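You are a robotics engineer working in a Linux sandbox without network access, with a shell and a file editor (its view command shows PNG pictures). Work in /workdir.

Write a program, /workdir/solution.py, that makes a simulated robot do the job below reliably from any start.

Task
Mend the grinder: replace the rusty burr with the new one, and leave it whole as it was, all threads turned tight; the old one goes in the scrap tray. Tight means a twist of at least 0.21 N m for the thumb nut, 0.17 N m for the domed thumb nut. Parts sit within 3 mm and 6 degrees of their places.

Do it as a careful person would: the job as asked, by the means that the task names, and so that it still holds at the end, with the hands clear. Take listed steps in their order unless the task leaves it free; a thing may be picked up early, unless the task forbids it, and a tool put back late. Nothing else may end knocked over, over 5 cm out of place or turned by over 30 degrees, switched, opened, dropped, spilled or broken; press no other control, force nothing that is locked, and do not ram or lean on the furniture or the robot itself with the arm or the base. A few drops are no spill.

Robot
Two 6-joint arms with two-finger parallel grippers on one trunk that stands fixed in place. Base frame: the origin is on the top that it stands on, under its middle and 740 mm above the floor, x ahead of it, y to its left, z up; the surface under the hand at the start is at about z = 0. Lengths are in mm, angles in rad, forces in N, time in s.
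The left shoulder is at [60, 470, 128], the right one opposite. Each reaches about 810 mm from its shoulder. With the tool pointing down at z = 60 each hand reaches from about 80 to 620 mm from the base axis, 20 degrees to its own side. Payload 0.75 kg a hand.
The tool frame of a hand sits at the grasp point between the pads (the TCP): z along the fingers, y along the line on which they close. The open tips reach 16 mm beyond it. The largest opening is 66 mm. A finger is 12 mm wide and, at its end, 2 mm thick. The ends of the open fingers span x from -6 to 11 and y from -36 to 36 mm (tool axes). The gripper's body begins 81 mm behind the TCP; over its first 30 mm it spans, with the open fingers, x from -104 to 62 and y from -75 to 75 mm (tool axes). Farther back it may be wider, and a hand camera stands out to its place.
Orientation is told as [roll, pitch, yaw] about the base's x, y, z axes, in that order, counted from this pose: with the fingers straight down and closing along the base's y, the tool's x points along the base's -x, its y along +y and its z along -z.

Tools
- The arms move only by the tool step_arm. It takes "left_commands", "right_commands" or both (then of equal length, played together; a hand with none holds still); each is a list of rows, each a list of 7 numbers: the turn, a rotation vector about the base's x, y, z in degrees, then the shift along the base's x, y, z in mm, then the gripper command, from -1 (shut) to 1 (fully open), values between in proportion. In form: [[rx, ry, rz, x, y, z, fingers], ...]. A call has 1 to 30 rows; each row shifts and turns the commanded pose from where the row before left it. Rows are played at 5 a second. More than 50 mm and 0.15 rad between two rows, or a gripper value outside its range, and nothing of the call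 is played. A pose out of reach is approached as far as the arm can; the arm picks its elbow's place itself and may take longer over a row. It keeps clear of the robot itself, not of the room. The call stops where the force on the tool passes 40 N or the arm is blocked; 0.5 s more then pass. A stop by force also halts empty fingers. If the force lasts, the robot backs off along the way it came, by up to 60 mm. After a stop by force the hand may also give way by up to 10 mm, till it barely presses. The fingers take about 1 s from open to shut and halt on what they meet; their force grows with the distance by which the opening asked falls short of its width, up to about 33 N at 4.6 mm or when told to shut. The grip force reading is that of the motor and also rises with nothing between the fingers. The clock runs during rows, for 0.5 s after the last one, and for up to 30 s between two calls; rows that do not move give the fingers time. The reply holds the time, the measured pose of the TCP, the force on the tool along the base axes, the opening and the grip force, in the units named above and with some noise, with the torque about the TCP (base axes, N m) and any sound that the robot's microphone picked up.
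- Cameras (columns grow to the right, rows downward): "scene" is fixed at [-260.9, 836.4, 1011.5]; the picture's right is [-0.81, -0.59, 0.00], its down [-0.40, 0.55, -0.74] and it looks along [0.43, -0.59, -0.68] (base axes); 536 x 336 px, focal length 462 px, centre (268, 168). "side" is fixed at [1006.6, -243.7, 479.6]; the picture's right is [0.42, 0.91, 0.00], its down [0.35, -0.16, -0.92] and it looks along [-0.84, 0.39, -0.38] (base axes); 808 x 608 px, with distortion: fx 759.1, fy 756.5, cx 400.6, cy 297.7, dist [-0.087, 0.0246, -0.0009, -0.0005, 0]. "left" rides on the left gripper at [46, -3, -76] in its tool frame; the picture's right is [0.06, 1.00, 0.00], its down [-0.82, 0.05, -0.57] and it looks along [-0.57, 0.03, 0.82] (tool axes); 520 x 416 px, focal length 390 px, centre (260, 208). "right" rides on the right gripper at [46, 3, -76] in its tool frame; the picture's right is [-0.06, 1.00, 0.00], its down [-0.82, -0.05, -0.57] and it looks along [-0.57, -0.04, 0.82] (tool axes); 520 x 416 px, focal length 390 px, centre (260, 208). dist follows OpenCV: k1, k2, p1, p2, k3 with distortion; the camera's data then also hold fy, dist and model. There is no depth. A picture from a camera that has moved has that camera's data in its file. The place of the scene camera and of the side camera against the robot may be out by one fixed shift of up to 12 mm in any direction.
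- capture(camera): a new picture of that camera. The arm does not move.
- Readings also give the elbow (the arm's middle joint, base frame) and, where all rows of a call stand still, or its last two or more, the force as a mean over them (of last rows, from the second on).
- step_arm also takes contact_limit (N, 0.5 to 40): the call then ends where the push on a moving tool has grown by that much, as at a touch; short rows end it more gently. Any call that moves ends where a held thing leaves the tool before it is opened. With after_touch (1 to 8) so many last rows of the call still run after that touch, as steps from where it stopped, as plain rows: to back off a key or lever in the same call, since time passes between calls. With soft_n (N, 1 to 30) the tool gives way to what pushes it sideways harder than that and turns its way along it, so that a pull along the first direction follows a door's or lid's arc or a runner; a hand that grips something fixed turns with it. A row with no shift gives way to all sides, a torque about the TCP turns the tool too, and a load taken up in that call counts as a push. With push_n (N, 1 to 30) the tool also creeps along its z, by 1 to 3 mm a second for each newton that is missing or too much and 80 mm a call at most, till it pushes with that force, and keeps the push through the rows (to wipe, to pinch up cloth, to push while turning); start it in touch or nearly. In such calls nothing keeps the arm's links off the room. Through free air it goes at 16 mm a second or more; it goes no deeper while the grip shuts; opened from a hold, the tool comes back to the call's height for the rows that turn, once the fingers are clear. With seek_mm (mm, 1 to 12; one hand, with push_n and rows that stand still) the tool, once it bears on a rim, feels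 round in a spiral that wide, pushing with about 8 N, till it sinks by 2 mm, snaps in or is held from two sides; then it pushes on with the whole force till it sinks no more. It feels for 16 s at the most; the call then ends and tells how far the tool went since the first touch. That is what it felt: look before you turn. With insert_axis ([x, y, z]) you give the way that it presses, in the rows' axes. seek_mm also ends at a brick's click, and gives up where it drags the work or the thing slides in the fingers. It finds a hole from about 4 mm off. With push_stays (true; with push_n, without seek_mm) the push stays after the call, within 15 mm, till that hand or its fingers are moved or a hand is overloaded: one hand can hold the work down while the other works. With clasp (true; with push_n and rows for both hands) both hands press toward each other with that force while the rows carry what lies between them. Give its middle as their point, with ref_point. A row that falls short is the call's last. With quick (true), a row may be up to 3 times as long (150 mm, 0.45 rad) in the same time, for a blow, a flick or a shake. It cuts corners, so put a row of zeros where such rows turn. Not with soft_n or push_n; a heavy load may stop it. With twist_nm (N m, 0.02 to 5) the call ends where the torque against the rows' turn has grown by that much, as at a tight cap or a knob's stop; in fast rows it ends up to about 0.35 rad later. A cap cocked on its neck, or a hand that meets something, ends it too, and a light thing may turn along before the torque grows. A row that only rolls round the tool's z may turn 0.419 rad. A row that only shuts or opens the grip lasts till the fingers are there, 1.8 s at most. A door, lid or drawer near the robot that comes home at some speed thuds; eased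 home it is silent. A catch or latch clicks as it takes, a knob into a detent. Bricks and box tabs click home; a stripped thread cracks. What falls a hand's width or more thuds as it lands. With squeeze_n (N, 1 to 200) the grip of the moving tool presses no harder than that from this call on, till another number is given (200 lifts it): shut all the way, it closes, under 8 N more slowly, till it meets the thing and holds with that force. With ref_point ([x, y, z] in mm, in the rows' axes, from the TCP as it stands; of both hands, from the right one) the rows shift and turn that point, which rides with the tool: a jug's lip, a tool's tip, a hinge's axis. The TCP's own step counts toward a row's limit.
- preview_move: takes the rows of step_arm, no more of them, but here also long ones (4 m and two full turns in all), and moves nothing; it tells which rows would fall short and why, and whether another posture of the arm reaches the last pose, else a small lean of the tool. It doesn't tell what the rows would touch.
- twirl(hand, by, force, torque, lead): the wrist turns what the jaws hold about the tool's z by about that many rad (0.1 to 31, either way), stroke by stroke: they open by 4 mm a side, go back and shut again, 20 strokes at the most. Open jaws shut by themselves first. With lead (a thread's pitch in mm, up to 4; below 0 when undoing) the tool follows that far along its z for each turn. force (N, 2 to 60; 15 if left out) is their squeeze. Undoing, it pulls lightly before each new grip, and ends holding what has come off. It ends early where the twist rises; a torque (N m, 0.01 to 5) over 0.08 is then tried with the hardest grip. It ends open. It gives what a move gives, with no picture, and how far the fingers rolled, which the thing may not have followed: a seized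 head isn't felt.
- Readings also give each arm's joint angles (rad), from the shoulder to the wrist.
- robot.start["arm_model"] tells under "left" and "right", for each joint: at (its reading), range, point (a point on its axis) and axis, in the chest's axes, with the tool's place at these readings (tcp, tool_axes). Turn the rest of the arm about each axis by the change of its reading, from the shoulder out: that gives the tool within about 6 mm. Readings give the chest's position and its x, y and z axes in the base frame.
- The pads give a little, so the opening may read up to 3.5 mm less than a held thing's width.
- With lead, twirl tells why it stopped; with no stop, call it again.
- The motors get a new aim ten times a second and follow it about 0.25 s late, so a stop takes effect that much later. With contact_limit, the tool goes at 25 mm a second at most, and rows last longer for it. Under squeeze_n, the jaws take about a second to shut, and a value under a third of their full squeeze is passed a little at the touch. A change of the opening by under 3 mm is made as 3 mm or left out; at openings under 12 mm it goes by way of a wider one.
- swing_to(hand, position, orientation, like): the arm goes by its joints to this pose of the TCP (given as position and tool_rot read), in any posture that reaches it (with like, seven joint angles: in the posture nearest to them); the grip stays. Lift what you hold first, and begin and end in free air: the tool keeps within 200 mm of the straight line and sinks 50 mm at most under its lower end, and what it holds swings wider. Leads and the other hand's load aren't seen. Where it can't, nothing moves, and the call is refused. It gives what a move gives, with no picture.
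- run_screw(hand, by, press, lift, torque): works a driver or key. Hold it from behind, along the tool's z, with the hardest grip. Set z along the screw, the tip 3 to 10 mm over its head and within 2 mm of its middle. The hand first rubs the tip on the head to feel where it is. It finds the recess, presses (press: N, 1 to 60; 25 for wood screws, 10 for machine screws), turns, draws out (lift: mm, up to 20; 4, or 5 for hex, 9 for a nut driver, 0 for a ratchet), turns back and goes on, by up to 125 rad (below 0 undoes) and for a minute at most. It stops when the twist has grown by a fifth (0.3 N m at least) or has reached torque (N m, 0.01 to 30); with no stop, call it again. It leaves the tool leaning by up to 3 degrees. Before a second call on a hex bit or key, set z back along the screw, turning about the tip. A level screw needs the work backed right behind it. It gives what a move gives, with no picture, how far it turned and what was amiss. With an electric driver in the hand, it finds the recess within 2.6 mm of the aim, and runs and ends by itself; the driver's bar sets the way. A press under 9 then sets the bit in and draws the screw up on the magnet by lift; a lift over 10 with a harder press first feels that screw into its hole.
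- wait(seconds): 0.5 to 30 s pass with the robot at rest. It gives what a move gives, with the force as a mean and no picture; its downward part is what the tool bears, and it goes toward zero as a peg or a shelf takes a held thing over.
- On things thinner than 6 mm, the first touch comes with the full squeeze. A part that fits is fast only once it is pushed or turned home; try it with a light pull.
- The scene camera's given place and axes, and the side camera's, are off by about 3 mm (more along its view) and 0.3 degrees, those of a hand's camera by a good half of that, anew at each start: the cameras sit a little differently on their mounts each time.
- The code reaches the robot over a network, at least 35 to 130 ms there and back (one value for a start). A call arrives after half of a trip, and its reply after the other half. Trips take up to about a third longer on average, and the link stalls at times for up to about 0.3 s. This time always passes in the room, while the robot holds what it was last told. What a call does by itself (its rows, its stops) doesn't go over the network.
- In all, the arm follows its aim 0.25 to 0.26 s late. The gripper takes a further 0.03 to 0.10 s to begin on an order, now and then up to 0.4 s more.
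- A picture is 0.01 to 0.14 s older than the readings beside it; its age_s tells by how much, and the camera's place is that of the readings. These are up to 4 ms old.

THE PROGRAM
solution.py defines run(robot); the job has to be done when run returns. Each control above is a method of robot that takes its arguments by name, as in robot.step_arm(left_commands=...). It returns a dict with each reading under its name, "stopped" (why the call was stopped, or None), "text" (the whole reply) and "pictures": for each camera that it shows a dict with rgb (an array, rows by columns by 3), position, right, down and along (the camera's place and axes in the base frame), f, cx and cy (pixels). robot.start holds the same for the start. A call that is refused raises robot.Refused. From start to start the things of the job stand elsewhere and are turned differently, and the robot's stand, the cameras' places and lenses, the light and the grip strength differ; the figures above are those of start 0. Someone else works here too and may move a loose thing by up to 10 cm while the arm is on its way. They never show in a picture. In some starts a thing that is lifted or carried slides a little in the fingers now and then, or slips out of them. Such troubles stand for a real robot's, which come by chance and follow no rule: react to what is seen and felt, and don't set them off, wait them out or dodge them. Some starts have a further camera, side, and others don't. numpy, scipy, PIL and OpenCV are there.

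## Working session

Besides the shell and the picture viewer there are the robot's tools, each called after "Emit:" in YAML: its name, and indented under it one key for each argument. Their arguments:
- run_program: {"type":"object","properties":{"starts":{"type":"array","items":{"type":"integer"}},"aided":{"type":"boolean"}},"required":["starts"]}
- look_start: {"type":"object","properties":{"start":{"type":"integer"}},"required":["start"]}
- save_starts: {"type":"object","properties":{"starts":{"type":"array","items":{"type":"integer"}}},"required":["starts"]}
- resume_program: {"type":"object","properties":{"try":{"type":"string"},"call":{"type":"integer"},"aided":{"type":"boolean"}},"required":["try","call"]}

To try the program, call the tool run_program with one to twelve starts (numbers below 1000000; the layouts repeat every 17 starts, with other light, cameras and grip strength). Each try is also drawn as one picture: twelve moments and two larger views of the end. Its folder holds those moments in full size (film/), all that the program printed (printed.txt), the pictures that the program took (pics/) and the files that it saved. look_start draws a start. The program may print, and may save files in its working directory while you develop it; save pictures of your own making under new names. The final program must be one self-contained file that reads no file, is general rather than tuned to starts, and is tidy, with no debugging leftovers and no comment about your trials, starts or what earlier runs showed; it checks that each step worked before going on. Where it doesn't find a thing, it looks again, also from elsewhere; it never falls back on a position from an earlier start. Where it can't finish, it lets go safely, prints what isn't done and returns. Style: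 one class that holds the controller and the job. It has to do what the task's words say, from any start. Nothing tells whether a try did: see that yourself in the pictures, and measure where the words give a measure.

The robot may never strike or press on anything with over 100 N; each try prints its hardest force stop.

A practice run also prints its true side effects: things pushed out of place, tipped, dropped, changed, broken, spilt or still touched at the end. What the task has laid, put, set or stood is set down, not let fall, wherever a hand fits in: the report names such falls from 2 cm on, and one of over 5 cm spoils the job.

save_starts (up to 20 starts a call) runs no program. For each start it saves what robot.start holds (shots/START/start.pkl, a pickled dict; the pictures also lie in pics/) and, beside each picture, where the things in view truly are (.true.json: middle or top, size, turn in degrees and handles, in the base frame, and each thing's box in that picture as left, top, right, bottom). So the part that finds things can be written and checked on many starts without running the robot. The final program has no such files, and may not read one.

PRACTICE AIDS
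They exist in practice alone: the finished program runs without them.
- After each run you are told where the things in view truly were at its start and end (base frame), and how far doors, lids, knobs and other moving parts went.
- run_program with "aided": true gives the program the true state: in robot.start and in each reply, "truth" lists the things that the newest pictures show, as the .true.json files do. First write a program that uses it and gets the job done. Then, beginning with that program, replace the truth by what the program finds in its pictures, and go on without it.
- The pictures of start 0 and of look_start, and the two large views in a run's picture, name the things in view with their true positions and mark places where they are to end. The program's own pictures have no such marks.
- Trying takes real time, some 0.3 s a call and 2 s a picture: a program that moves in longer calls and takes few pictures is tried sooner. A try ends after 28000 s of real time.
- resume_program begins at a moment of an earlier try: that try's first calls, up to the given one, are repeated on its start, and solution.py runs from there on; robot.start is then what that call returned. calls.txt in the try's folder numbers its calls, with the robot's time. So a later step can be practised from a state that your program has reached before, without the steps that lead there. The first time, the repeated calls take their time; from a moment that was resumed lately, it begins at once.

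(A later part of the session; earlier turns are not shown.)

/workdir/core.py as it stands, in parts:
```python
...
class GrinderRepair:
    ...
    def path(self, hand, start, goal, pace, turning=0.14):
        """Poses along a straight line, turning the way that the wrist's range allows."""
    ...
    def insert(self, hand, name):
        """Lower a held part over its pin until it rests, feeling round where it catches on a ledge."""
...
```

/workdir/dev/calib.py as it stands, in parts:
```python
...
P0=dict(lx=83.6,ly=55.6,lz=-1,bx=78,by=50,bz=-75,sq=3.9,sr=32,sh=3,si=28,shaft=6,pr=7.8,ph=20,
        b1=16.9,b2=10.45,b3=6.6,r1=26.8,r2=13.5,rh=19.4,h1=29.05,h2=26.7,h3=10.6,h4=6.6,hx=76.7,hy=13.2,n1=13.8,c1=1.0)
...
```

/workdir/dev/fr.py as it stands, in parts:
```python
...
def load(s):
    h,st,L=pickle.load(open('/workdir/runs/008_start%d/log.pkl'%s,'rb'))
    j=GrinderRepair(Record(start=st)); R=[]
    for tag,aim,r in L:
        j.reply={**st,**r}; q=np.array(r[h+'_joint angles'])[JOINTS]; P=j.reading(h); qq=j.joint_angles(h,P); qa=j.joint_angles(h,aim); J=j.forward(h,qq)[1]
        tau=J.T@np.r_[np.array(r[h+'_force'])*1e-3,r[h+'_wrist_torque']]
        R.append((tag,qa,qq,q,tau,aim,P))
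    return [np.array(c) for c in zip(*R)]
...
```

```bash
cd /workdir && cat p9_job.py
```

```text
    # ------------------------------------------------------------------------ picking up and setting down

    def gripping(self, hand, name):
        return self.arms[hand].opening == 0 and abs(self.width(hand) - PARTS[name].shape.width) < 3.5

    def watch(self, hand, name):
        """Look, and make sure that a part is still there: in the fingers, or where it was."""
        view, on, lost = self.look(hand, name), self.things[name].on, None
        if on == hand:
            if not self.gripping(hand, name):
                raise Setback(f"the {name} has left the fingers")
        elif on == "body" and self.missing(view, on):
            lost = on
        elif self.missing(view, name, 0.4 if on != "body" else 0.25 * (name in self.handled)):
            lost = name
        if lost:
            self.forget(lost)
            raise Setback(f"the {lost} isn't where it was")
        return view

    def approach(self, hand, name, tool, rise):
        """Bring the open fingers down round a part; tool() gives the pose, from where the part is seen by then."""
        planned, top = self.middle(name), max(rise + 12, 45)
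        self.arms[hand].wide = PARTS[name].shape.opening
        self.travel(hand, self.within_reach(hand, raised(tool(), top)), self.arms[hand].wide)
        for up in [up for up in (60, 30, 14, 0) if up < top - 8]:
            self.watch(hand, name)
            if apart(self.middle(name), planned) > 12:
                raise Setback(f"the {name} has been moved")
            self.move(hand, self.within_reach(hand, raised(tool(), up)))
        self.watch(hand, name)
        self.settle(hand, tool())

    def grip(self, hand, name, squeeze=FULL_SQUEEZE):
        self.play(hand, opening=0, rest=1, squeeze_n=squeeze)
        self.handled.add(name)
        if not self.gripping(hand, name):
            self.forget(name)
            raise Setback(f"the fingers have missed the {name}")

    def hold(self, hand, name, pose):
        """From now on a part moves with the hand, at this pose in the tool's frame."""
        self.enter(name, hand, pose, slip(pose, 1) + spread(0.5, 1, 1, 0.5))
        self.arms[hand].taken = pose

    def take(self, hand, name, grip):
        self.approach(hand, name, lambda: self.where(name) @ grip, self.rise(name))
        self.grip(hand, name)
        self.hold(hand, name, inverse(self.where(hand)) @ self.where(name))
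        self.lift(hand, name)

    def lift(self, hand, name):
        """Raise a held part straight up, along its pin if it is on one, till it is free."""
        start, on_pin, hitches = self.where(hand), self.on_pin(name), 0
        top = start[2, 3] + self.rise(name)
        for count in range(1, 30):
            here = self.where(hand)[:3, 3]
            if here[2] > top - 3:
                self.watch(hand, name)
                return
            sideways = self.seat(name)[:3, 3] - self.where(name)[:3, 3] if on_pin else start[:3, 3] - here
            up = min(12 if on_pin else 25, top + 2 - here[2])
            self.glide(hand, frame(start[:3, :3], here + (*sideways[:2], up)), pace=5)
            hitch = self.where(hand)[2, 3] - here[2] < 0.3 * up
            hitches += hitch
            if hitches > 4:
                break
            if on_pin and (hitch or count % 3 == 0):
                self.watch(hand, name)
        self.sink(hand, lambda above: raised(start, above), 0)
        self.let_go(hand, name, "body" if on_pin else None)
        raise Setback(f"the {name} sticks")

    def sink(self, hand, tool, until):
        """Go down to tool(until) in short steps; returns False if something bears the load sooner."""
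        above = self.where(hand)[2, 3] - tool(0)[2, 3]
        heights = np.linspace(above, until, int(abs(above - until) / 12) + 2)[1:]
        return all(self.land(hand, tool(height)) for height in heights)

    def let_go(self, hand, name, on):
        """Open the fingers round a part that something else bears now, and go up clear of it."""
        self.hand_over(name, on, spread(1.5, 1.5, 3, 2))
        self.bed_down(name)
        self.ease(hand, PARTS[name].shape.opening)
        start = self.where(hand)
        for up in (16, max(self.rise(name) + 12, 45)):
            self.move(hand, self.within_reach(hand, raised(start, up)), pace=4 + up / 8)
            self.watch(hand, name)

    def set_down(self, hand, name, target):
        """Carry a held part to a target, which target() describes, and stand it there."""
        for _ in range(ATTEMPTS):
            there = target()
            found = self.placement(hand, name, inverse(self.things[name].pose), there, self.obstacles(name))
            if not found:
                raise Setback(f"there is no place for the {name}")

            def tool(above):
                return raised(found.pose, above) @ inverse(self.things[name].pose)

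            self.travel(hand, self.within_reach(hand, tool(60 if there.on else 30)))
            if not there.on:
                break
            before = self.where(there.on)[:3, 3]
            if self.missing(self.look(hand, there.on), there.on):
                self.forget(there.on)
                self.locate(there.on)
            elif apart(self.where(there.on)[:3, 3], before) < 5:
                break
        self.watch(hand, name)
        self.move(hand, tool(5))
        self.sink(hand, tool, -16)
        self.let_go(hand, name, there.on)

    def bring(self, name, target):
        """Pick a part up so that it can go to the target, righting it or passing it on first if need be."""
        for _ in range(ATTEMPTS):
            self.locate(name)
            plan = self.plan(name, target())
            if plan:
                self.take(plan[0], name, plan[1])
                return plan[0]
            for tilt in np.radians([0, 15, 30, 95, 110]):
                halfway = partial(self.aside, name, tilt, target().places[0, :3, 3])
                plan = self.plan(name, halfway()) if tilt < max(tilt_of(self.where(name)) - 0.7, 0.1) else None
                if plan:
                    break
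            else:
                break
            self.take(plan[0], name, plan[1])
            try:
                self.set_down(plan[0], name, halfway)
            except Setback:
                if not tilt:
                    raise
                self.recover()
            if tilt:
                self.forget(name)
        raise Setback(f"no grip brings the {name} to its place")

    def check_grip(self, hand, name):
        """Look at a held part; if it has slid or swung far in the fingers, it has to be taken anew."""
        view = self.watch(hand, name)
        change = self.things[name].pose @ inverse(self.arms[hand].taken)
        if np.linalg.norm(carry(change, PAD * UP) - PAD * UP) > (4.5 if PARTS[name].tight else 7) or tilt_of(change) > 0.25:
            raise Setback(f"the {name} has shifted in the fingers")
        return view

    def hover(self, hand, name, tool, height):
        """Bring a held part exactly over its seat; tool(height) gives the pose for a height above that."""
        for _ in range(4):
            self.move(hand, self.within_reach(hand, tool(height)))
            self.check_grip(hand, name)
            if self.is_at(hand, self.within_reach(hand, tool(height)), 0.9, 3):
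                return

    def line_up(self, hand, name, tool):
        """Bring a held part just over its pin."""
        top, planned = self.pin_height(name), self.seat(name)[:3, 3]
        if not self.is_at(hand, tool(top + 10), 5, 12):
            self.travel(hand, self.within_reach(hand, tool(top + 22)))
        if self.missing(self.check_grip(hand, name), "body") or apart(self.seat(name)[:3, 3], planned) > 12:
            self.forget("body")
            raise Setback("the grinder has been moved")
        self.move(hand, self.within_reach(hand, tool(top + 12)))
        self.check_grip(hand, name)
        self.hover(hand, name, tool, top + 4.5)

    def insert(self, hand, name):
        """Lower a held part over its pin until it rests, feeling round where it catches on a ledge."""
        part = PARTS[name]
        found = self.placement(hand, name, inverse(self.things[name].pose), self.its_seat(name), self.obstacles(name))
        if not found:
            raise Setback(f"the {name} sits badly in the fingers")
        yaw, offset = yaw_of(inverse(self.seat(name)) @ found.pose), FEELERS[0]
        feelers = {ledge: iter(FEELERS) for ledge in (self.pin_height(name), *part.ledges, 0)}

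        def tool(height):
            return self.seat(name) @ upright(*offset[:2], height, yaw + offset[2]) @ inverse(self.things[name].pose)

        self.line_up(hand, name, tool)
        while offset is not None:
            before = self.above_seat(name)
            ledge = next((ledge for ledge in feelers if ledge < before + min(1.5, ledge / 3)), 0)
            self.land(hand, tool(max(before - 12, ledge - 6)))
            self.check_grip(hand, name)
            above = self.above_seat(name)
            if above < -4 or before - 1.5 < above < part.seated:
                return
            if above > before - 1.5:
                offset = next(feelers[ledge], None)
                if offset is not None:
                    self.hover(hand, name, tool, above + 4)
        raise Setback(f"the {name} won't go down")

    # ------------------------------------------------------------------------ threads

    def on_axis(self, hand, name, twist):
        """The tool pose for turning a nut, at this twist of the wrist."""
        seat = self.seat(name)[:3, 3]
        pads = seat + (PARTS[name].shape.pad + np.clip(self.above_seat(name), 1, 7)) * UP
        return self.within_reach(hand, upright(*pads, self.azimuth(hand, seat) + twist) @ frame(TOOL_DOWN, PAD * UP))

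    def stroke_range(self, hand, name):
        """The least and the greatest twist of the widest stroke that has room round a nut; a leaning hand turns less."""
        shape, cloud, runs = PARTS[name].shape, self.obstacles(name), [[]]
        for twist in np.linspace(-WIDEST_TWIST, WIDEST_TWIST, 64):
            if self.has_room(self.on_axis(hand, name, twist), cloud, shape.width, shape.opening, 2.5):
                runs[-1].append(twist)
            else:
                runs.append([])
        run = max(runs, key=lambda run: len(run) - 2 * abs(np.mean(run or [0])))
        if len(run) < 6:
            raise Setback(f"there is no room to turn the {name}")
        half = 1.2 if tilt_of(self.on_axis(hand, name, 0)) < np.radians(178) else WIDEST_TWIST
        middle = np.clip(0, min(run[0] + half, np.mean(run)), max(run[-1] - half, np.mean(run)))
        return max(run[0], middle - half), min(run[-1], middle + half)

    def twist(self, hand, name):
        return wrap(yaw_of(self.where(hand)) - self.azimuth(hand, self.seat(name)[:3, 3]))

    def ready_stroke(self, hand, name, twist):
        """Open the fingers, roll back to this twist, and return to the nut's axis; a stroke may drag the grinder."""
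        self.roll(hand, twist - self.twist(hand, name), PARTS[name].shape.opening)
        self.doubt("body", spread(1.2, 0, 0, 0.8))
        self.watch(hand, name)
        if not self.is_at(hand, self.on_axis(hand, name, twist), 1.3, 3):
            self.settle(hand, self.on_axis(hand, name, twist))

    def stroke(self, hand, name, by, **options):
        """Turn the gripped nut, which climbs or sinks with that; returns whether a rise in twist ended it."""
        before = self.twist(hand, name)
        stopped = self.roll(hand, by, **options)
        lead = (self.twist(hand, name) - before) / (2 * np.pi) * THREAD_PITCH
        above = self.above_seat(name)
        self.things[name].pose = raised(self.things[name].pose, np.clip(above + lead, 0, THREAD_LENGTH) - above)
        self.doubt(name, spread(z=0.05 + abs(lead) / 3))
        return stopped

    def comes_free(self, hand):
        """Pull lightly on the gripped nut; returns whether it has come up."""
        start = self.where(hand)
        if all(self.glide(hand, self.within_reach(hand, raised(start, up))) > -lag for up, lag in ((5.5, 3), (14, 7))):
            return True
        self.glide(hand, start)
        return False

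    def unscrew(self, name):
        """Turn a nut off its thread and lift it; returns the hand that holds it."""
        hand = self.nearer_hand(self.seat(name)[:3, 3])
        low, high = self.stroke_range(hand, name)
        self.approach(hand, name, partial(self.on_axis, hand, name, low), 25)
        next_pull = (THREAD_LENGTH + 0.1 - (self.above_seat(name) if name in self.handled else 0)) / THREAD_PITCH
        for turns in np.arange(high - low, 2 * np.pi * MOST_TURNS, high - low) / (2 * np.pi):
            self.grip(hand, name)
            self.stroke(hand, name, high - low)
            if turns > next_pull:
                pose, next_pull = inverse(self.where(hand)) @ self.where(name), turns + 0.4
                if self.comes_free(hand):
                    self.hold(hand, name, pose)
                    self.watch(hand, name)
                    return hand
                self.doubt("body", spread(1.5, 0, 0, 1))
            self.ready_stroke(hand, name, low)
        raise Setback(f"the {name} doesn't come off")

    def catch_thread(self, hand, name):
        """Set a held nut on its stud and turn it, pressing lightly, till a pull no longer lifts it."""
        low, high = self.stroke_range(hand, name)
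        twists = np.linspace(high, low, int((high - low) / 0.38) + 2)
        press = 0.032 * apart(self.seat(name)[:3, 3], self.arms[hand].shoulder)
        for offset in FEELERS[:6]:
            def tool(height, twist=high):
                seat, grip = self.seat(name)[:3, 3] + (*offset[:2], height), inverse(self.things[name].pose)
                return self.within_reach(hand, upright(*seat, self.azimuth(hand, seat) + twist - yaw_of(grip)) @ grip, seat)

            self.line_up(hand, name, tool)
            self.sink(hand, tool, self.pin_height(name) - 7)
            rest = self.above_seat(name)
            self.glide(hand, *[tool(rest - press, twist) for twist in twists], tool(rest - 2, low))
            if not self.comes_free(hand):
                self.enter(name, "body", raised(PARTS[name].seat, THREAD_LENGTH), spread(0.4, 0.7, 1, 0.2))
                return
        raise Setback(f"the {name} doesn't catch its thread")

    def screw_on(self, hand, name):
        """Run a nut that is on its stud down the thread, and tighten it."""
        low, high = self.stroke_range(hand, name)
        if not self.is_at(hand, self.on_axis(hand, name, self.twist(hand, name)), 5, 8):
            self.approach(hand, name, partial(self.on_axis, hand, name, high), 25)
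        for _ in range(int(2 * np.pi * MOST_TURNS / (high - low))):
            self.ready_stroke(hand, name, high)
            self.grip(hand, name, SLIPPING_TWIST / PARTS[name].shape.grip_lever)
            stopped = self.stroke(hand, name, low - high, step=0.3 if self.above_seat(name) > 2.5 else 0.15, twist_nm=RUNNING_TWIST)
            if (stopped or self.above_seat(name) < 0.1) and self.tighten(hand, name, high):
                return
        raise Setback(f"the {name} doesn't come tight")

    def tighten(self, hand, name, high):
        """Draw a nut up with the hardest grip till the twist is enough; returns False if it still runs freely."""
        for attempt in range(4):
            self.ready_stroke(hand, name, high - 0.15 * attempt)
            self.grip(hand, name)
            readings = [0, 0]
            for count in range(24):
                self.stroke(hand, name, -0.03)
                readings.append(self.reply[hand + "_wrist_torque"][2])
                twist = np.mean(readings[-3:])
                if twist > RUNNING_TWIST and self.above_seat(name) > 3.5:
                    self.back_off(hand)
                    self.unscrew(name)
                    raise Setback(f"the {name} has jammed on its thread")
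                if twist > PARTS[name].tight + TWIST_MARGIN * (1 - attempt / 6):
                    self.tightened.add(name)
                    self.ease(hand)
                    return True
                if count > 10 and twist < 0.8 * RUNNING_TWIST:
                    return False
        raise Setback(f"the fingers slip on the {name} before it is tight")

    # ------------------------------------------------------------------------ the job

    def survey(self):
        self.locate("body", (330, 0))
        if not self.things["board"].known:
            for side in (0, 0.7):
                self.view_of(self.middle("hopper"), 240, side, self.other(self.nearer_hand(self.middle("body"))))
            self.find_board()
        left, right = carry(self.where("board"), [(-230, -60, 0), (230, 0, 0)])
        self.locate("new burr", left)
        self.keep_off = [carry(self.where("new burr"), SHAPES["peg"].cloud)]
        if not self.things["peg"].known:
            self.search("peg", left, within=90, rounds=1)
        self.locate("tray", right)

    def take_off(self, name):
        """Take a part off the grinder and stand it on the board."""
        self.locate("body")
        self.locate(name)
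        aside = partial(self.aside, name)
        if PARTS[name].tight and self.on_pin(name):
            self.set_down(self.unscrew(name), name, aside)
        elif self.middle(name)[2] > LID_TOP:
            self.set_down(self.bring(name, aside), name, aside)

    def in_tray(self, name):
        return (np.abs(carry(inverse(self.where("tray")), self.middle(name))) < (45, 35, 25)).all()

    def scrap(self, name):
        for thing in ("body", "tray", name):
            self.locate(thing)
        if not self.in_tray(name):
            self.set_down(self.bring(name, self.the_tray), name, self.the_tray)
        if not self.in_tray(name):
            raise Setback(f"the {name} isn't in the tray")

    def misfit(self, name):
        """Whether a part is seen to be off its seat; the crank droops till its nut is tight."""
        miss, period = gap(self.seat(name), self.where(name)), PARTS[name].shape.period
        askew = abs(wrap(yaw_of(self.where(name)) - yaw_of(self.seat(name)), period)) if period else 0
        droop = np.radians(7) if name == "crank" and "domed nut" not in self.tightened else 0
        return np.hypot(*miss[:2]) > 2.5 or miss[2] > PARTS[name].seated + 0.3 or max(tilt_of(self.where(name)) - droop, askew) > np.radians(6)

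    def seat_it(self, name):
        """From now on a part is taken to be on its seat."""
        yaw = yaw_of(inverse(self.seat(name)) @ self.where(name))
        self.enter(name, "body", PARTS[name].seat @ upright(0, 0, 0, yaw), spread(0.4, 0.2, 0.3, 0.5))

    def put_on(self, name):
        """Put a part back on its seat."""
        self.locate("body")
        self.locate(name)
        if not self.on_pin(name) or self.misfit(name):
            hand = self.bring(name, partial(self.its_seat, name))
            self.insert(hand, name)
            self.let_go(hand, name, "body")
        if self.misfit(name):
            raise Setback(f"the {name} isn't on its seat")
        if name != "crank":
            self.seat_it(name)

    def fasten(self, name):
        """Put a nut back on its stud and turn it tight."""
        self.locate("body")
        self.locate(name)
        hand = self.nearer_hand(self.seat(name)[:3, 3])
        if not self.on_pin(name):
            hand = self.bring(name, partial(self.its_seat, name))
            self.catch_thread(hand, name)
        if name not in self.tightened:
            self.screw_on(hand, name)
        self.seat_it(name)
        self.back_off(hand)

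    def check(self):
        """Look the mended grinder and the tray over once more."""
        self.doubt("crank", spread(0.5, 0.5, 4, 2))
        for side in (0.8, -0.8):
            self.view_of(self.middle("hopper"), 220, side)
        for name in ABOVE_THE_BURR:
            if self.misfit(name):
                print(f"The {name} seems to sit askew.")
        view = self.view_of(self.middle("tray"), 220)
        for name in ("tray", "rusty burr"):
            if self.missing(view, name):
                self.forget(name)
        self.scrap("rusty burr")

    def back_off(self, hand):
        """Open the fingers and raise them above everything."""
        start = self.where(hand)
        self.ease(hand, self.arms[hand].wide)
        if start[2, 3] < 205:
            self.glide(hand, self.within_reach(hand, raised(start, 15)), pace=5)
            self.move(hand, self.within_reach(hand, raised(start, max(205 - start[2, 3], 30))), pace=20)

    def recover(self):
        """Get the hands empty and clear after a setback; what they still hold is stood on the board."""
        for hand in HANDS:
            name = self.held(hand)
            for action in (self.put_away, self.lower_away, self.back_off) if name or not self.arms[hand].idle else ():
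                try:
                    action(hand)
                except (Setback, self.robot.Refused):
                    continue

    def put_away(self, hand):
        name = self.held(hand)
        if name and self.gripping(hand, name):
            self.lift(hand, name)
            self.set_down(hand, name, partial(self.aside, name))

    def lower_away(self, hand):
        """Give up what a hand is said to hold; if it is still in the fingers, it is first lowered till it rests."""
        name, start = self.held(hand), self.where(hand)
        if name:
            gripping = self.gripping(hand, name)
            self.forget(name)
            if gripping:
                self.sink(hand, lambda above: raised(start, above - start[2, 3]), 0)

    def attempt(self, text, step, *args):
        """Do one step of the job, trying again after a setback; returns whether it worked."""
        for _ in range(ATTEMPTS):
            try:
                step(*args)
                return True
            except (Setback, self.robot.Refused) as setback:
                print(f"Setback ({text}): {setback}")
                self.recover()
        return False

    def steps(self):
        return ([("find the things", self.survey)]
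                + [(f"take off the {name}", self.take_off, name) for name in reversed(ABOVE_THE_BURR)]
                + [("put the rusty burr in the tray", self.scrap, "rusty burr")]
                + [(f"put on the {name}", self.fasten if PARTS[name].tight else self.put_on, name)
                   for name in ("new burr", *ABOVE_THE_BURR)]
                + [("check the work", self.check)])

    def run(self):
        for hand in HANDS:
            self.find_fingers(hand)
            self.fix_aim(hand)
        steps = self.steps()
        while steps and self.attempt(*steps[0]):
            steps.pop(0)
        for hand in HANDS:
            self.attempt(f"withdraw the {hand} hand", self.go_home, hand)
        print("Not done: " + "; ".join(step[0] for step in steps) if steps else "The grinder is mended.")


def run(robot):
    GrinderRepair(robot).run()
```

```bash
cd /workdir && cat > /tmp/lsq.py <<'E'
import sys,pickle,numpy as np; sys.path.insert(0,'/workdir/dev')
from calib import P0
np.set_printoptions(precision=2,suppress=True,linewidth=200)
R=pickle.load(open('/tmp/calib.pkl','rb')); K=list(P0)
E=np.array([r[2][0] for r in R]); J=np.array([(r[2][1::2]-r[2][2::2])/.4 for r in R]).transpose(0,2,1)
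lean=np.array([r[1] for r in R]); name=np.array([r[0][2] for r in R])
def rep(E):
    for n in sorted(set(name)):
        for lo,hi in ((0,4),(4,10),(10,40)):
            m=(name==n)&(lean>=lo)&(lean<hi)
            if m.any(): print('%-11s lean %2d-%2d n=%2d'%(n,lo,hi,m.sum()),'mean',E[m].mean(0),'sd',E[m].std(0))
    print('rms',np.sqrt((E[:,:3]**2).mean(0)))
rep(E)
for sig in (.2,.4):
    w=np.array([1/.6,1/.6,1/1.0])/np.sqrt(3)
    A=(J[:,:3]*w[None,:,None]).reshape(-1,len(K)); b=(E[:,:3]*w).ravel()
    ok=np.abs(b)<3; A,b=A[ok],b[ok]
    C=np.linalg.inv(A.T@A+np.eye(len(K))/sig**2); x=-C@A.T@b
    print('sig',sig,' '.join('%s%+.2f(%.2f)'%(k,v,s) for k,v,s in zip(K,x,np.sqrt(C.diagonal()))))
    rep(E+J@x)
    pickle.dump({k:P0[k]+v for k,v in zip(K,x)},open('/tmp/P_%s.pkl'%sig,'wb'))
print('dsupport',' '.join('%s%+.3f'%(k,v) for k,v in zip(K,J[:,3].mean(0))))
E
python3 /tmp/lsq.py
```

```text
domed nut   lean  0- 4 n=27 mean [-0.56 -0.71  0.41  0.91] sd [0.75 0.68 0.59 0.02]
first nut   lean  0- 4 n=39 mean [-0.35 -0.14  1.89  0.87] sd [0.41 0.81 0.82 0.03]
hopper      lean  0- 4 n=21 mean [-0.08 -0.23  0.08  0.77] sd [0.51 0.76 1.14 0.05]
hopper      lean  4-10 n= 8 mean [-0.1  -0.07  0.48  0.86] sd [0.29 0.43 0.88 0.05]
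hopper      lean 10-40 n=10 mean [-0.6   0.64  0.59  0.85] sd [1.32 0.87 0.83 0.06]
new burr    lean  0- 4 n=21 mean [-0.36 -0.29  0.35  0.82] sd [0.95 0.4  0.56 0.06]
new burr    lean  4-10 n=11 mean [-0.91 -0.31  0.37  0.85] sd [0.4  0.34 0.8  0.01]
new burr    lean 10-40 n=10 mean [-1.94 -0.56  0.97  0.88] sd [0.75 0.39 0.55 0.03]
ring        lean  0- 4 n=31 mean [-0.4  -0.39 -0.05  0.88] sd [0.71 0.53 0.68 0.05]
ring        lean  4-10 n= 7 mean [-0.07  0.33  0.28  0.9 ] sd [0.28 0.64 0.4  0.02]
ring        lean 10-40 n= 7 mean [ 0.6  -0.36 -0.02  0.9 ] sd [0.89 0.3  0.67 0.02]
second nut  lean  0- 4 n=27 mean [-0.19 -0.33  0.53  0.83] sd [0.75 0.55 1.15 0.04]
second nut  lean  4-10 n= 9 mean [-1.88 -0.21  2.66  0.78] sd [1.17 0.35 0.74 0.02]
rms [1.   0.73 1.3 ]
sig 0.2 lx+0.25(0.09) ly-0.18(0.09) lz+0.10(0.15) bx-0.13(0.17) by-0.03(0.20) bz+0.07(0.19) sq+0.05(0.19) sr+0.24(0.10) sh+0.10(0.18) si+0.00(0.20) shaft+0.04(0.14) pr-0.00(0.12) ph+0.04(0.18) b1+0.32(0.15) b2+0.15(0.10) b3+0.03(0.18) r1+0.06(0.07) r2-0.02(0.20) rh+0.04(0.17) h1+0.03(0.11) h2+0.05(0.15) h3-0.01(0.19) h4-0.02(0.20) hx+0.20(0.13) hy-0.06(0.12) n1+0.23(0.04) c1+0.16(0.06)
domed nut   lean  0- 4 n=27 mean [-0.29 -0.74 -0.2   0.9 ] sd [0.73 0.68 0.58 0.03]
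first nut   lean  0- 4 n=39 mean [0.07 0.03 0.44 0.86] sd [0.42 0.87 0.86 0.04]
hopper      lean  0- 4 n=21 mean [ 0.04 -0.22  0.19  0.78] sd [0.48 0.74 0.91 0.05]
hopper      lean  4-10 n= 8 mean [0.18 0.03 0.52 0.86] sd [0.32 0.49 0.71 0.06]
hopper      lean 10-40 n=10 mean [-0.67  0.59  0.56  0.85] sd [0.85 1.   0.76 0.06]
new burr    lean  0- 4 n=21 mean [ 0.19 -0.22 -0.14  0.85] sd [0.89 0.38 0.39 0.06]
new burr    lean  4-10 n=11 mean [-0.11 -0.19 -0.31  0.88] sd [0.35 0.34 0.69 0.01]
new burr    lean 10-40 n=10 mean [-0.86 -0.49  0.28  0.9 ] sd [0.67 0.38 0.5  0.02]
ring        lean  0- 4 n=31 mean [-0.35 -0.41 -0.1   0.88] sd [0.66 0.5  0.45 0.05]
ring        lean  4-10 n= 7 mean [0.   0.23 0.06 0.91] sd [0.32 0.58 0.44 0.02]
ring        lean 10-40 n= 7 mean [ 0.87 -0.34 -0.2   0.9 ] sd [0.74 0.32 0.65 0.02]
second nut  lean  0- 4 n=27 mean [ 0.31 -0.31 -0.64  0.84] sd [0.73 0.52 1.25 0.04]
second nut  lean  4-10 n= 9 mean [-1.42 -0.19  1.49  0.79] sd [1.14 0.37 0.88 0.03]
rms [0.8  0.73 0.9 ]
sig 0.4 lx+0.28(0.11) ly-0.20(0.11) lz+0.15(0.21) bx-0.34(0.27) by-0.12(0.38) bz+0.23(0.37) sq+0.13(0.35) sr+0.27(0.12) sh+0.17(0.28) si+0.00(0.40) shaft+0.13(0.18) pr+0.03(0.16) ph+0.16(0.30) b1+0.45(0.20) b2+0.14(0.15) b3-0.02(0.33) r1+0.07(0.07) r2-0.08(0.38) rh+0.10(0.26) h1+0.04(0.14) h2+0.10(0.21) h3-0.03(0.36) h4-0.09(0.37) hx+0.31(0.16) hy-0.10(0.15) n1+0.24(0.04) c1+0.18(0.07)
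domed nut   lean  0- 4 n=27 mean [-0.27 -0.74 -0.25  0.9 ] sd [0.73 0.68 0.59 0.03]
first nut   lean  0- 4 n=39 mean [0.04 0.1  0.39 0.86] sd [0.43 0.88 0.86 0.05]
hopper      lean  0- 4 n=21 mean [ 0.07 -0.22  0.2   0.78] sd [0.48 0.73 0.89 0.05]
hopper      lean  4-10 n= 8 mean [0.24 0.04 0.52 0.87] sd [0.33 0.51 0.67 0.06]
hopper      lean 10-40 n=10 mean [-0.65  0.58  0.57  0.86] sd [0.84 1.01 0.77 0.07]
new burr    lean  0- 4 n=21 mean [ 0.27 -0.18 -0.06  0.86] sd [0.86 0.37 0.38 0.06]
new burr    lean  4-10 n=11 mean [-0.01 -0.11 -0.28  0.89] sd [0.36 0.33 0.69 0.01]
new burr    lean 10-40 n=10 mean [-0.71 -0.47  0.32  0.9 ] sd [0.63 0.38 0.47 0.02]
ring        lean  0- 4 n=31 mean [-0.35 -0.41 -0.1   0.87] sd [0.66 0.5  0.42 0.05]
ring        lean  4-10 n= 7 mean [0.   0.2  0.06 0.9 ] sd [0.34 0.57 0.44 0.02]
ring        lean 10-40 n= 7 mean [ 0.9  -0.36 -0.2   0.9 ] sd [0.72 0.33 0.7  0.02]
second nut  lean  0- 4 n=27 mean [ 0.32 -0.29 -0.67  0.83] sd [0.73 0.49 1.22 0.05]
second nut  lean  4-10 n= 9 mean [-1.37 -0.17  1.43  0.79] sd [1.15 0.37 0.87 0.03]
rms [0.79 0.73 0.89]
dsupport lx-0.002 ly-0.007 lz-0.004 bx-0.001 by+0.000 bz-0.001 sq-0.000 sr+0.014 sh-0.001 si+0.000 shaft-0.002 pr-0.004 ph-0.000 b1+0.008 b2-0.003 b3-0.009 r1-0.011 r2+0.022 rh-0.007 h1-0.009 h2+0.010 h3-0.001 h4+0.001 hx-0.001 hy-0.007 n1-0.000 c1-0.004
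```

```bash
cd /workdir && cat dev/dbg.py dev/off.py dev/driver_full.py build.sh; cat dev/ed.py
```

```text
import sys,pickle,os,time,glob,traceback,shutil
for k in ('OMP_NUM_THREADS','OPENBLAS_NUM_THREADS','MKL_NUM_THREADS'): os.environ[k]='1'
sys.path.insert(0,'/workdir')
from core import *
import core
cv2.setNumThreads(1)
np.set_printoptions(precision=2,suppress=True,linewidth=200)
TRUE={'body':'spice grinder body','new burr':'new burr','rusty burr':'rusty burr','ring':'grinding ring','hopper':'grinder hopper','crank':'grinder crank','first nut':'thumb nut','second nut':'thumb nut','domed nut':'domed thumb nut','tray':'scrap tray','board':'grey work board'}
def overlay(job,view,names=None,s=1.5,gamma=0.65):
    im=cv2.resize((255*(view.rgb[:,:,::-1]/255.)**gamma).astype(np.uint8),None,fx=s,fy=s,interpolation=cv2.INTER_CUBIC)
    names=names or job.known()
    if not names: return im
    seen=job.edges_in(view,names)
    if len(seen.points):
        off,st=crossings(view,seen,4); hit=(st*np.exp(-off**2/2)).sum(1)>0.25
        for p,k in zip(seen.pixels,hit): cv2.circle(im,tuple(int(round(a*16)) for a in (p+.5)*s-.5),13,(0,255,0) if k else (0,0,255),-1,cv2.LINE_AA,4)
    return im
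def snapshot(job):
    return dict(reply={k:v for k,v in job.reply.items() if k not in('pictures','text','arm_model')},things={n:(t.on,t.pose.copy(),t.known) for n,t in job.things.items()},cov=job.covariance.astype(np.float32))
def f1(v): return '['+' '.join('%.1f'%a for a in v)+']'
class Spy:
    def __init__(s,robot): s.r=robot; s.calls=0; s.truth=None; s.start=robot.start; s.Refused=robot.Refused; s.wait=0
    def call(s,name,**k):
        t=time.time(); s.calls+=1
        try: r=getattr(s.r,name)(**k)
        finally: s.wait+=time.time()-t
        if r.get('truth'): s.truth=r['truth']
        return r
    def step_arm(s,**k): s.last=k; return s.call('step_arm',**k)
    def swing_to(s,**k): return s.call('swing_to',**k)
    def capture(s,**k): return s.call('capture',**k)
class Halt(BaseException): pass
def brief(a):
    if isinstance(a,np.ndarray): return f1(a[:3,3]) if a.shape==(4,4) else f1(a) if a.ndim==1 else '..'
    if isinstance(a,float): return '%.2f'%a
    if isinstance(a,(str,int,bool,type(None))): return str(a)
    if isinstance(a,tuple): return '('+','.join(map(brief,a))+')'
    return '_'
def traced(name):
    def f(s,*a,**k):
        s.log('> %s(%s)'%(name,', '.join(map(brief,a)))); s.depth+=1
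        try: r=getattr(GrinderRepair,name)(s,*a,**k)
        except Setback as e:
            s.flush()
            if not hasattr(e,'told'): e.told=1; s.log('!! SETBACK %s'%e)
            raise
        finally: s.depth-=1
        if r is not None and not isinstance(r,Record): s.log('< %s = %s'%(name,brief(r)))
        return r
    return f
class Dev(GrinderRepair):
    limit=4500; until=None; most_setbacks=12
    def __init__(s,robot):
        s.n=0; s.depth=0; s.view=None; s.out=open('log.txt','w',buffering=1); s.t0=time.time(); s.done=0; s.setbacks=0
        for d in 'os': os.makedirs(d,exist_ok=True)
        shutil.copy('/workdir/core.py','core_used.py')
        robot=Spy(robot)
        if robot.start['clock']>1:
            key='%.1f_%.1f'%(robot.start['clock'],robot.start['left_position'][0]+robot.start['right_position'][1])
            p=sorted(glob.glob('/workdir/runs/*/ckpt_*_%s.pkl'%key))[0]; c=pickle.load(open(p,'rb'))
            super().__init__(Record(start=c['start'])); s.robot=robot; s.reply=robot.start; robot.start=c['start']; robot.calls=c['calls']
            for n,(on,pose,known) in c['things'].items(): t=s.things[n]; t.on,t.pose,t.known=on,pose,known
            s.covariance=c['cov'].astype(float)
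            for h in HANDS: s.arms[h].__dict__.update(c['arms'][h].__dict__)
            s.__dict__.update(c['more']); s.resumed=True; print('resumed',p)
        else: super().__init__(robot); s.resumed=False
        pickle.dump(dict(robot.start),open('s/start.pkl','wb'))
    def log(s,t): s.out.write('%6.1f %s%s\n'%(s.reply['clock'],' '*s.depth,t))
    def find_fingers(s,hand):
        if not s.resumed: super().find_fingers(hand)
    def fix_aim(s,hand):
        if s.resumed and not s.n_played: return
        r=s.reply; a=s.where(hand); extra=[l[:150] for l in r['text'].split('\n') if l and not l.startswith(('left_','right_','chest','clock','stops so far'))] if s.robot.calls>2 else ''
        super().fix_aim(hand); s.log('fix_aim %s T%.2f %s %s'%(f1(gap(a,s.where(hand))[:3]),r[hand+'_wrist_torque'][2],'REFUSED' if r is s.reply else s.reply['stopped'] or '',extra))
    n_played=0
    def as_view(s,hand,picture):
        s.flush()
        v=super().as_view(hand,picture); s.n+=1; v.n=s.n; v.rec=dict(n=s.n,hand=hand,picture=picture,before=snapshot(s),truth=s.robot.truth); s.view=v; v.depth=s.depth; return v
    def errors(s,v):
        out=[]
        for n,tn in TRUE.items():
            T=[t for t in v.rec['truth'] or () if t['name']==tn]
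            if T and s.things[n].known and len(v.hits.get(n,()))>8 and (n=='body' or s.things[n].on!='body' or n==getattr(s,'focus',0) ) and n!='board':
                m=s.middle(n); t=min(T,key=lambda t:np.linalg.norm(t['centre']-m)); e=m-t['centre']
                if n=='body': e=s.where(n)[:3,3]-np.r_[t['centre'][:2],90]
                if n in('body',getattr(s,'focus',0)) or np.linalg.norm(e)>3:
                    per=s.things[n].shape.period
                    out.append('%s%s'%(n,f1(e))+(' y%.1f'%np.degrees(wrap(yaw_of(s.where(n))-np.radians(t['yaw']),per)) if per else '')+(' t%.0f/%.0f'%(np.degrees(tilt_of(s.where(n))),t.get('tilt',0)) if n!='body' else ''))
        return '  ERR '+'; '.join(out) if out else ''
    def flush(s):
        v,s.view=s.view,None
        if v is None: return
        v.rec['after']=snapshot(s); pickle.dump(v.rec,open('s/%03d.pkl'%v.n,'wb'))
        im=overlay(s,v); cv2.putText(im,'%d %s t=%.0f'%(v.n,v.hand,s.reply['clock']),(5,18),0,0.6,(0,255,255),1); cv2.imwrite('o/%03d.jpg'%v.n,im,[1,90])
        e=gap(frame(),s.things[v.hand].pose)
        s.log('#%d %s arm%s%s '%(v.n,v.hand[0],f1(e[:3]),f1(np.degrees(e[3:])))+' '.join('%s:%d/%.2f'%(k.replace(' ','_'),len(a),support([v],[k])[0]) for k,a in v.hits.items() if len(a))+s.errors(v))
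    def play(s,hand,poses=(),opening=None,rest=0,**k):
        s.flush()
        s.n_played+=1
        if s.reply['clock']>s.limit: raise Halt('time')
        try: return super().play(hand,poses,opening,rest,**k)
        finally:
            r=s.reply; w=s.where(hand)
            extra=[l[:150] for l in r['text'].split('\n') if l and not l.startswith(('left','right','chest','clock','stops so far'))]
            s.log('. %s%d %s y%.0f l%.0f F%s T%.2f w%.1f%s %s'%(hand[0],len(poses)+rest,f1(w[:3,3]),np.degrees(yaw_of(w)),180-np.degrees(tilt_of(w)),f1(r[hand+'_force']),r[hand+'_wrist_torque'][2],r[hand+'_grip_width'],' '+str({a:round(float(b),2) for a,b in k.items()}) if k else '',extra or ''))
    def glide(s,hand,*goals,**k):
        r=super().glide(hand,*goals,**k); m=gap(goals[-1],s.where(hand))
        s.out.seek(s.out.tell()-1); s.out.write(' miss%s%s\n'%(f1(m[:3]),f1(np.degrees(m[3:])))); return r
    def match(s,view,name,poses,reach):
        t=time.process_time(); r=super().match(view,name,poses,reach)
        s.log('match %s n=%d reach %d %.1fs: '%(name,len(poses),reach,time.process_time()-t)+' '.join('%.2f%s'%(g.score,f1(carry(g.pose,s.things[name].shape.middle))) for g in r[:3])); return r
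    def plan(s,name,target):
        t=time.process_time(); r=super().plan(name,target)
        if r: w=s.where(name)@r[1]; s.log('plan %s %.1fs: %s yaw %.0f lean %.0f'%(name,time.process_time()-t,r[0],np.degrees(yaw_of(w)),180-np.degrees(tilt_of(w))))
        else: s.log('plan %s %.1fs: none'%(name,time.process_time()-t))
        return r
    def steps(s): return super().steps()[s.done:s.until]
    def recover(s):
        s.setbacks+=1
        if s.setbacks>s.most_setbacks: raise Halt('setbacks')
        return traced('recover')(s)
    def attempt(s,text,step,*a):
        s.flush(); s.focus=a[0] if a else None
        if s.robot.calls:
            if not text.startswith('withdraw'): s.play('left',rest=1) if not s.arms['left'].idle else s.play('right',rest=1) if not s.arms['right'].idle else None
            key='%.1f_%.1f'%(s.reply['clock'],s.reply['left_position'][0]+s.reply['right_position'][1])
            more={k:v for k,v in s.__dict__.items() if k in('keep_off','tightened','handled','done','n') or k in getattr(s,'KEEP',())}
            pickle.dump(dict(snapshot(s),start=dict(s.robot.start),arms=s.arms,more=more,calls=s.robot.calls),open('ckpt_%02d_%s.pkl'%(s.done,key),'wb'))
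        s.log('==== step %d call %d wall %.0f cpu %.0f: %s'%(s.done,s.robot.calls,time.time()-s.t0,time.process_time(),text))
        r=super().attempt(text,step,*a); s.done+=1
        return r
    def go(s):
        try: s.run()
        except Halt as e: print('HALT',e)
        except Exception: t=traceback.format_exc(); s.log(t); print('CRASH step',s.done,t[-500:])
        finally:
            s.flush(); t='END steps %d clock %.0f calls %d pics %d wall %.0f cpu %.0f'%(s.done,s.reply['clock'],s.robot.calls,s.n,time.time()-s.t0,time.process_time()); s.log(t); print(t)
for n in 'search examine hover view_of find_grinder find_board follow forget go_home travel approach take lift sink let_go set_down bring insert line_up catch_thread comes_free stroke_range unscrew screw_on tighten back_off put_away lower_away settle bed_down'.split():
    if hasattr(GrinderRepair,n): setattr(Dev,n,traced(n))
import sys,glob; sys.path.insert(0,'/workdir/dev')
from dbg import *
def folder(run): return sorted(glob.glob('/workdir/runs/%s'%run) or glob.glob('/workdir/runs/%s*'%run))[-1]
def record(run,n): return pickle.load(open(folder(run)+'/s/%03d.pkl'%n,'rb'))
def restore(run,n,when='after',cls=GrinderRepair):
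    st=pickle.load(open(folder(run)+'/s/start.pkl','rb')); r=record(run,n); snap=r[when]
    j=cls(Record(start=st)); j.reply=snap['reply']
    for name,(on,pose,known) in snap['things'].items():
        t=j.things[name]; t.on,t.pose,t.known=on,pose.copy(),known
    j.covariance=snap['cov'].astype(float)
    v=j.as_view(r['hand'],r['picture']); v.truth=r['truth']
    return j,v
def ray(j,v,uv,name):
    cam=inverse(j.where(name))@j.where(v.hand+' camera')
    return cam[:3,3],cam[:3,:3]@np.r_[(np.array(uv,float)-v.centre)/v.f,1]
def on_plane(j,v,uv,name,z):
    e,d=ray(j,v,uv,name); return e+d*(z-e[2])/d[2]
def zoom(j,v,names,centre,half,s):
    c=project(v,j.where(v.hand+' camera'),centre); x0,y0=np.clip(np.round(c-half).astype(int),0,v.size-2*np.array(half)*np.ones(2,int))
    hx,hy=np.array(half)*np.ones(2,int)
    im=cv2.resize((255*(v.rgb[y0:y0+2*hy,x0:x0+2*hx,::-1]/255.)**.65).astype(np.uint8),None,fx=s,fy=s,interpolation=cv2.INTER_CUBIC)
    if names:
        seen=j.edges_in(v,names,spacing=3.5)
        for p in seen.pixels: cv2.circle(im,tuple(int(round(a*16)) for a in (p-(x0,y0)+.5)*s-.5),14,(0,255,0),-1,cv2.LINE_AA,4)
    cv2.putText(im,'%d,%d'%(x0,y0),(4,16),0,.5,(0,255,255),1)
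    return im
def sheet(ims,c):
    H=max(i.shape[0] for i in ims); W=max(i.shape[1] for i in ims)
    ims=[np.pad(i,((0,H-i.shape[0]),(0,W-i.shape[1]),(0,0))) for i in ims]
    while len(ims)%c: ims.append(ims[0]*0)
    cv2.imwrite('/workdir/v/a.png',np.vstack([np.hstack(ims[r:r+c]) for r in range(0,len(ims),c)]))
import sys; sys.path.insert(0,'/workdir/dev')
from dbg import *
DROPS=(6,9,11,13)
class Dropper(Dev):
    dropped=-1; chance=0.6
    def play(s,hand,poses=(),opening=None,rest=0,**k):
        name=s.held(hand)
        if name and s.dropped<s.done and len(poses)>13 and np.linalg.norm(poses[-1][:3,3]-s.arms[hand].aim[:3,3])>80:
            s.dropped=s.done
            if s.rng.random()<s.chance:
                Dev.play(s,hand,poses[:s.rng.integers(1,len(poses)-7)])
                s.log('DROP %s at %s'%(name,f1(s.middle(name))))
                Dev.play(s,hand,opening=min(PARTS[name].shape.width+6,66),rest=1); Dev.play(s,hand,opening=0,rest=2)
                s.log('!! SETBACK dropped'); e=Setback('dropped'); e.told=1; raise e
        return Dev.play(s,hand,poses,opening,rest,**k)
def run(robot):
    n=int(os.getcwd().split('start')[-1])
    Dev.limit=2700; Dev.most_setbacks=5
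    if n in DROPS:
        Dev.most_setbacks=30; Dropper.rng=np.random.default_rng(n); Dropper(robot).go()
    else: Dev(robot).go()
#!/bin/bash
cd /workdir; cat p[0-9]_*.py > core.py
def sub(f,a,b,n=1):
    f='/workdir/'+f; s=open(f).read(); assert s.count(a)>=1,(f,a); assert n==0 or s.count(a)==1,('many',f,a); open(f,'w').write(s.replace(a,b))
def between(f,a,b,new):
    f='/workdir/'+f; s=open(f).read(); i=s.index(a); k=s.index(b,i+1) if b else len(s); open(f,'w').write(s[:i]+new+s[k:])
```

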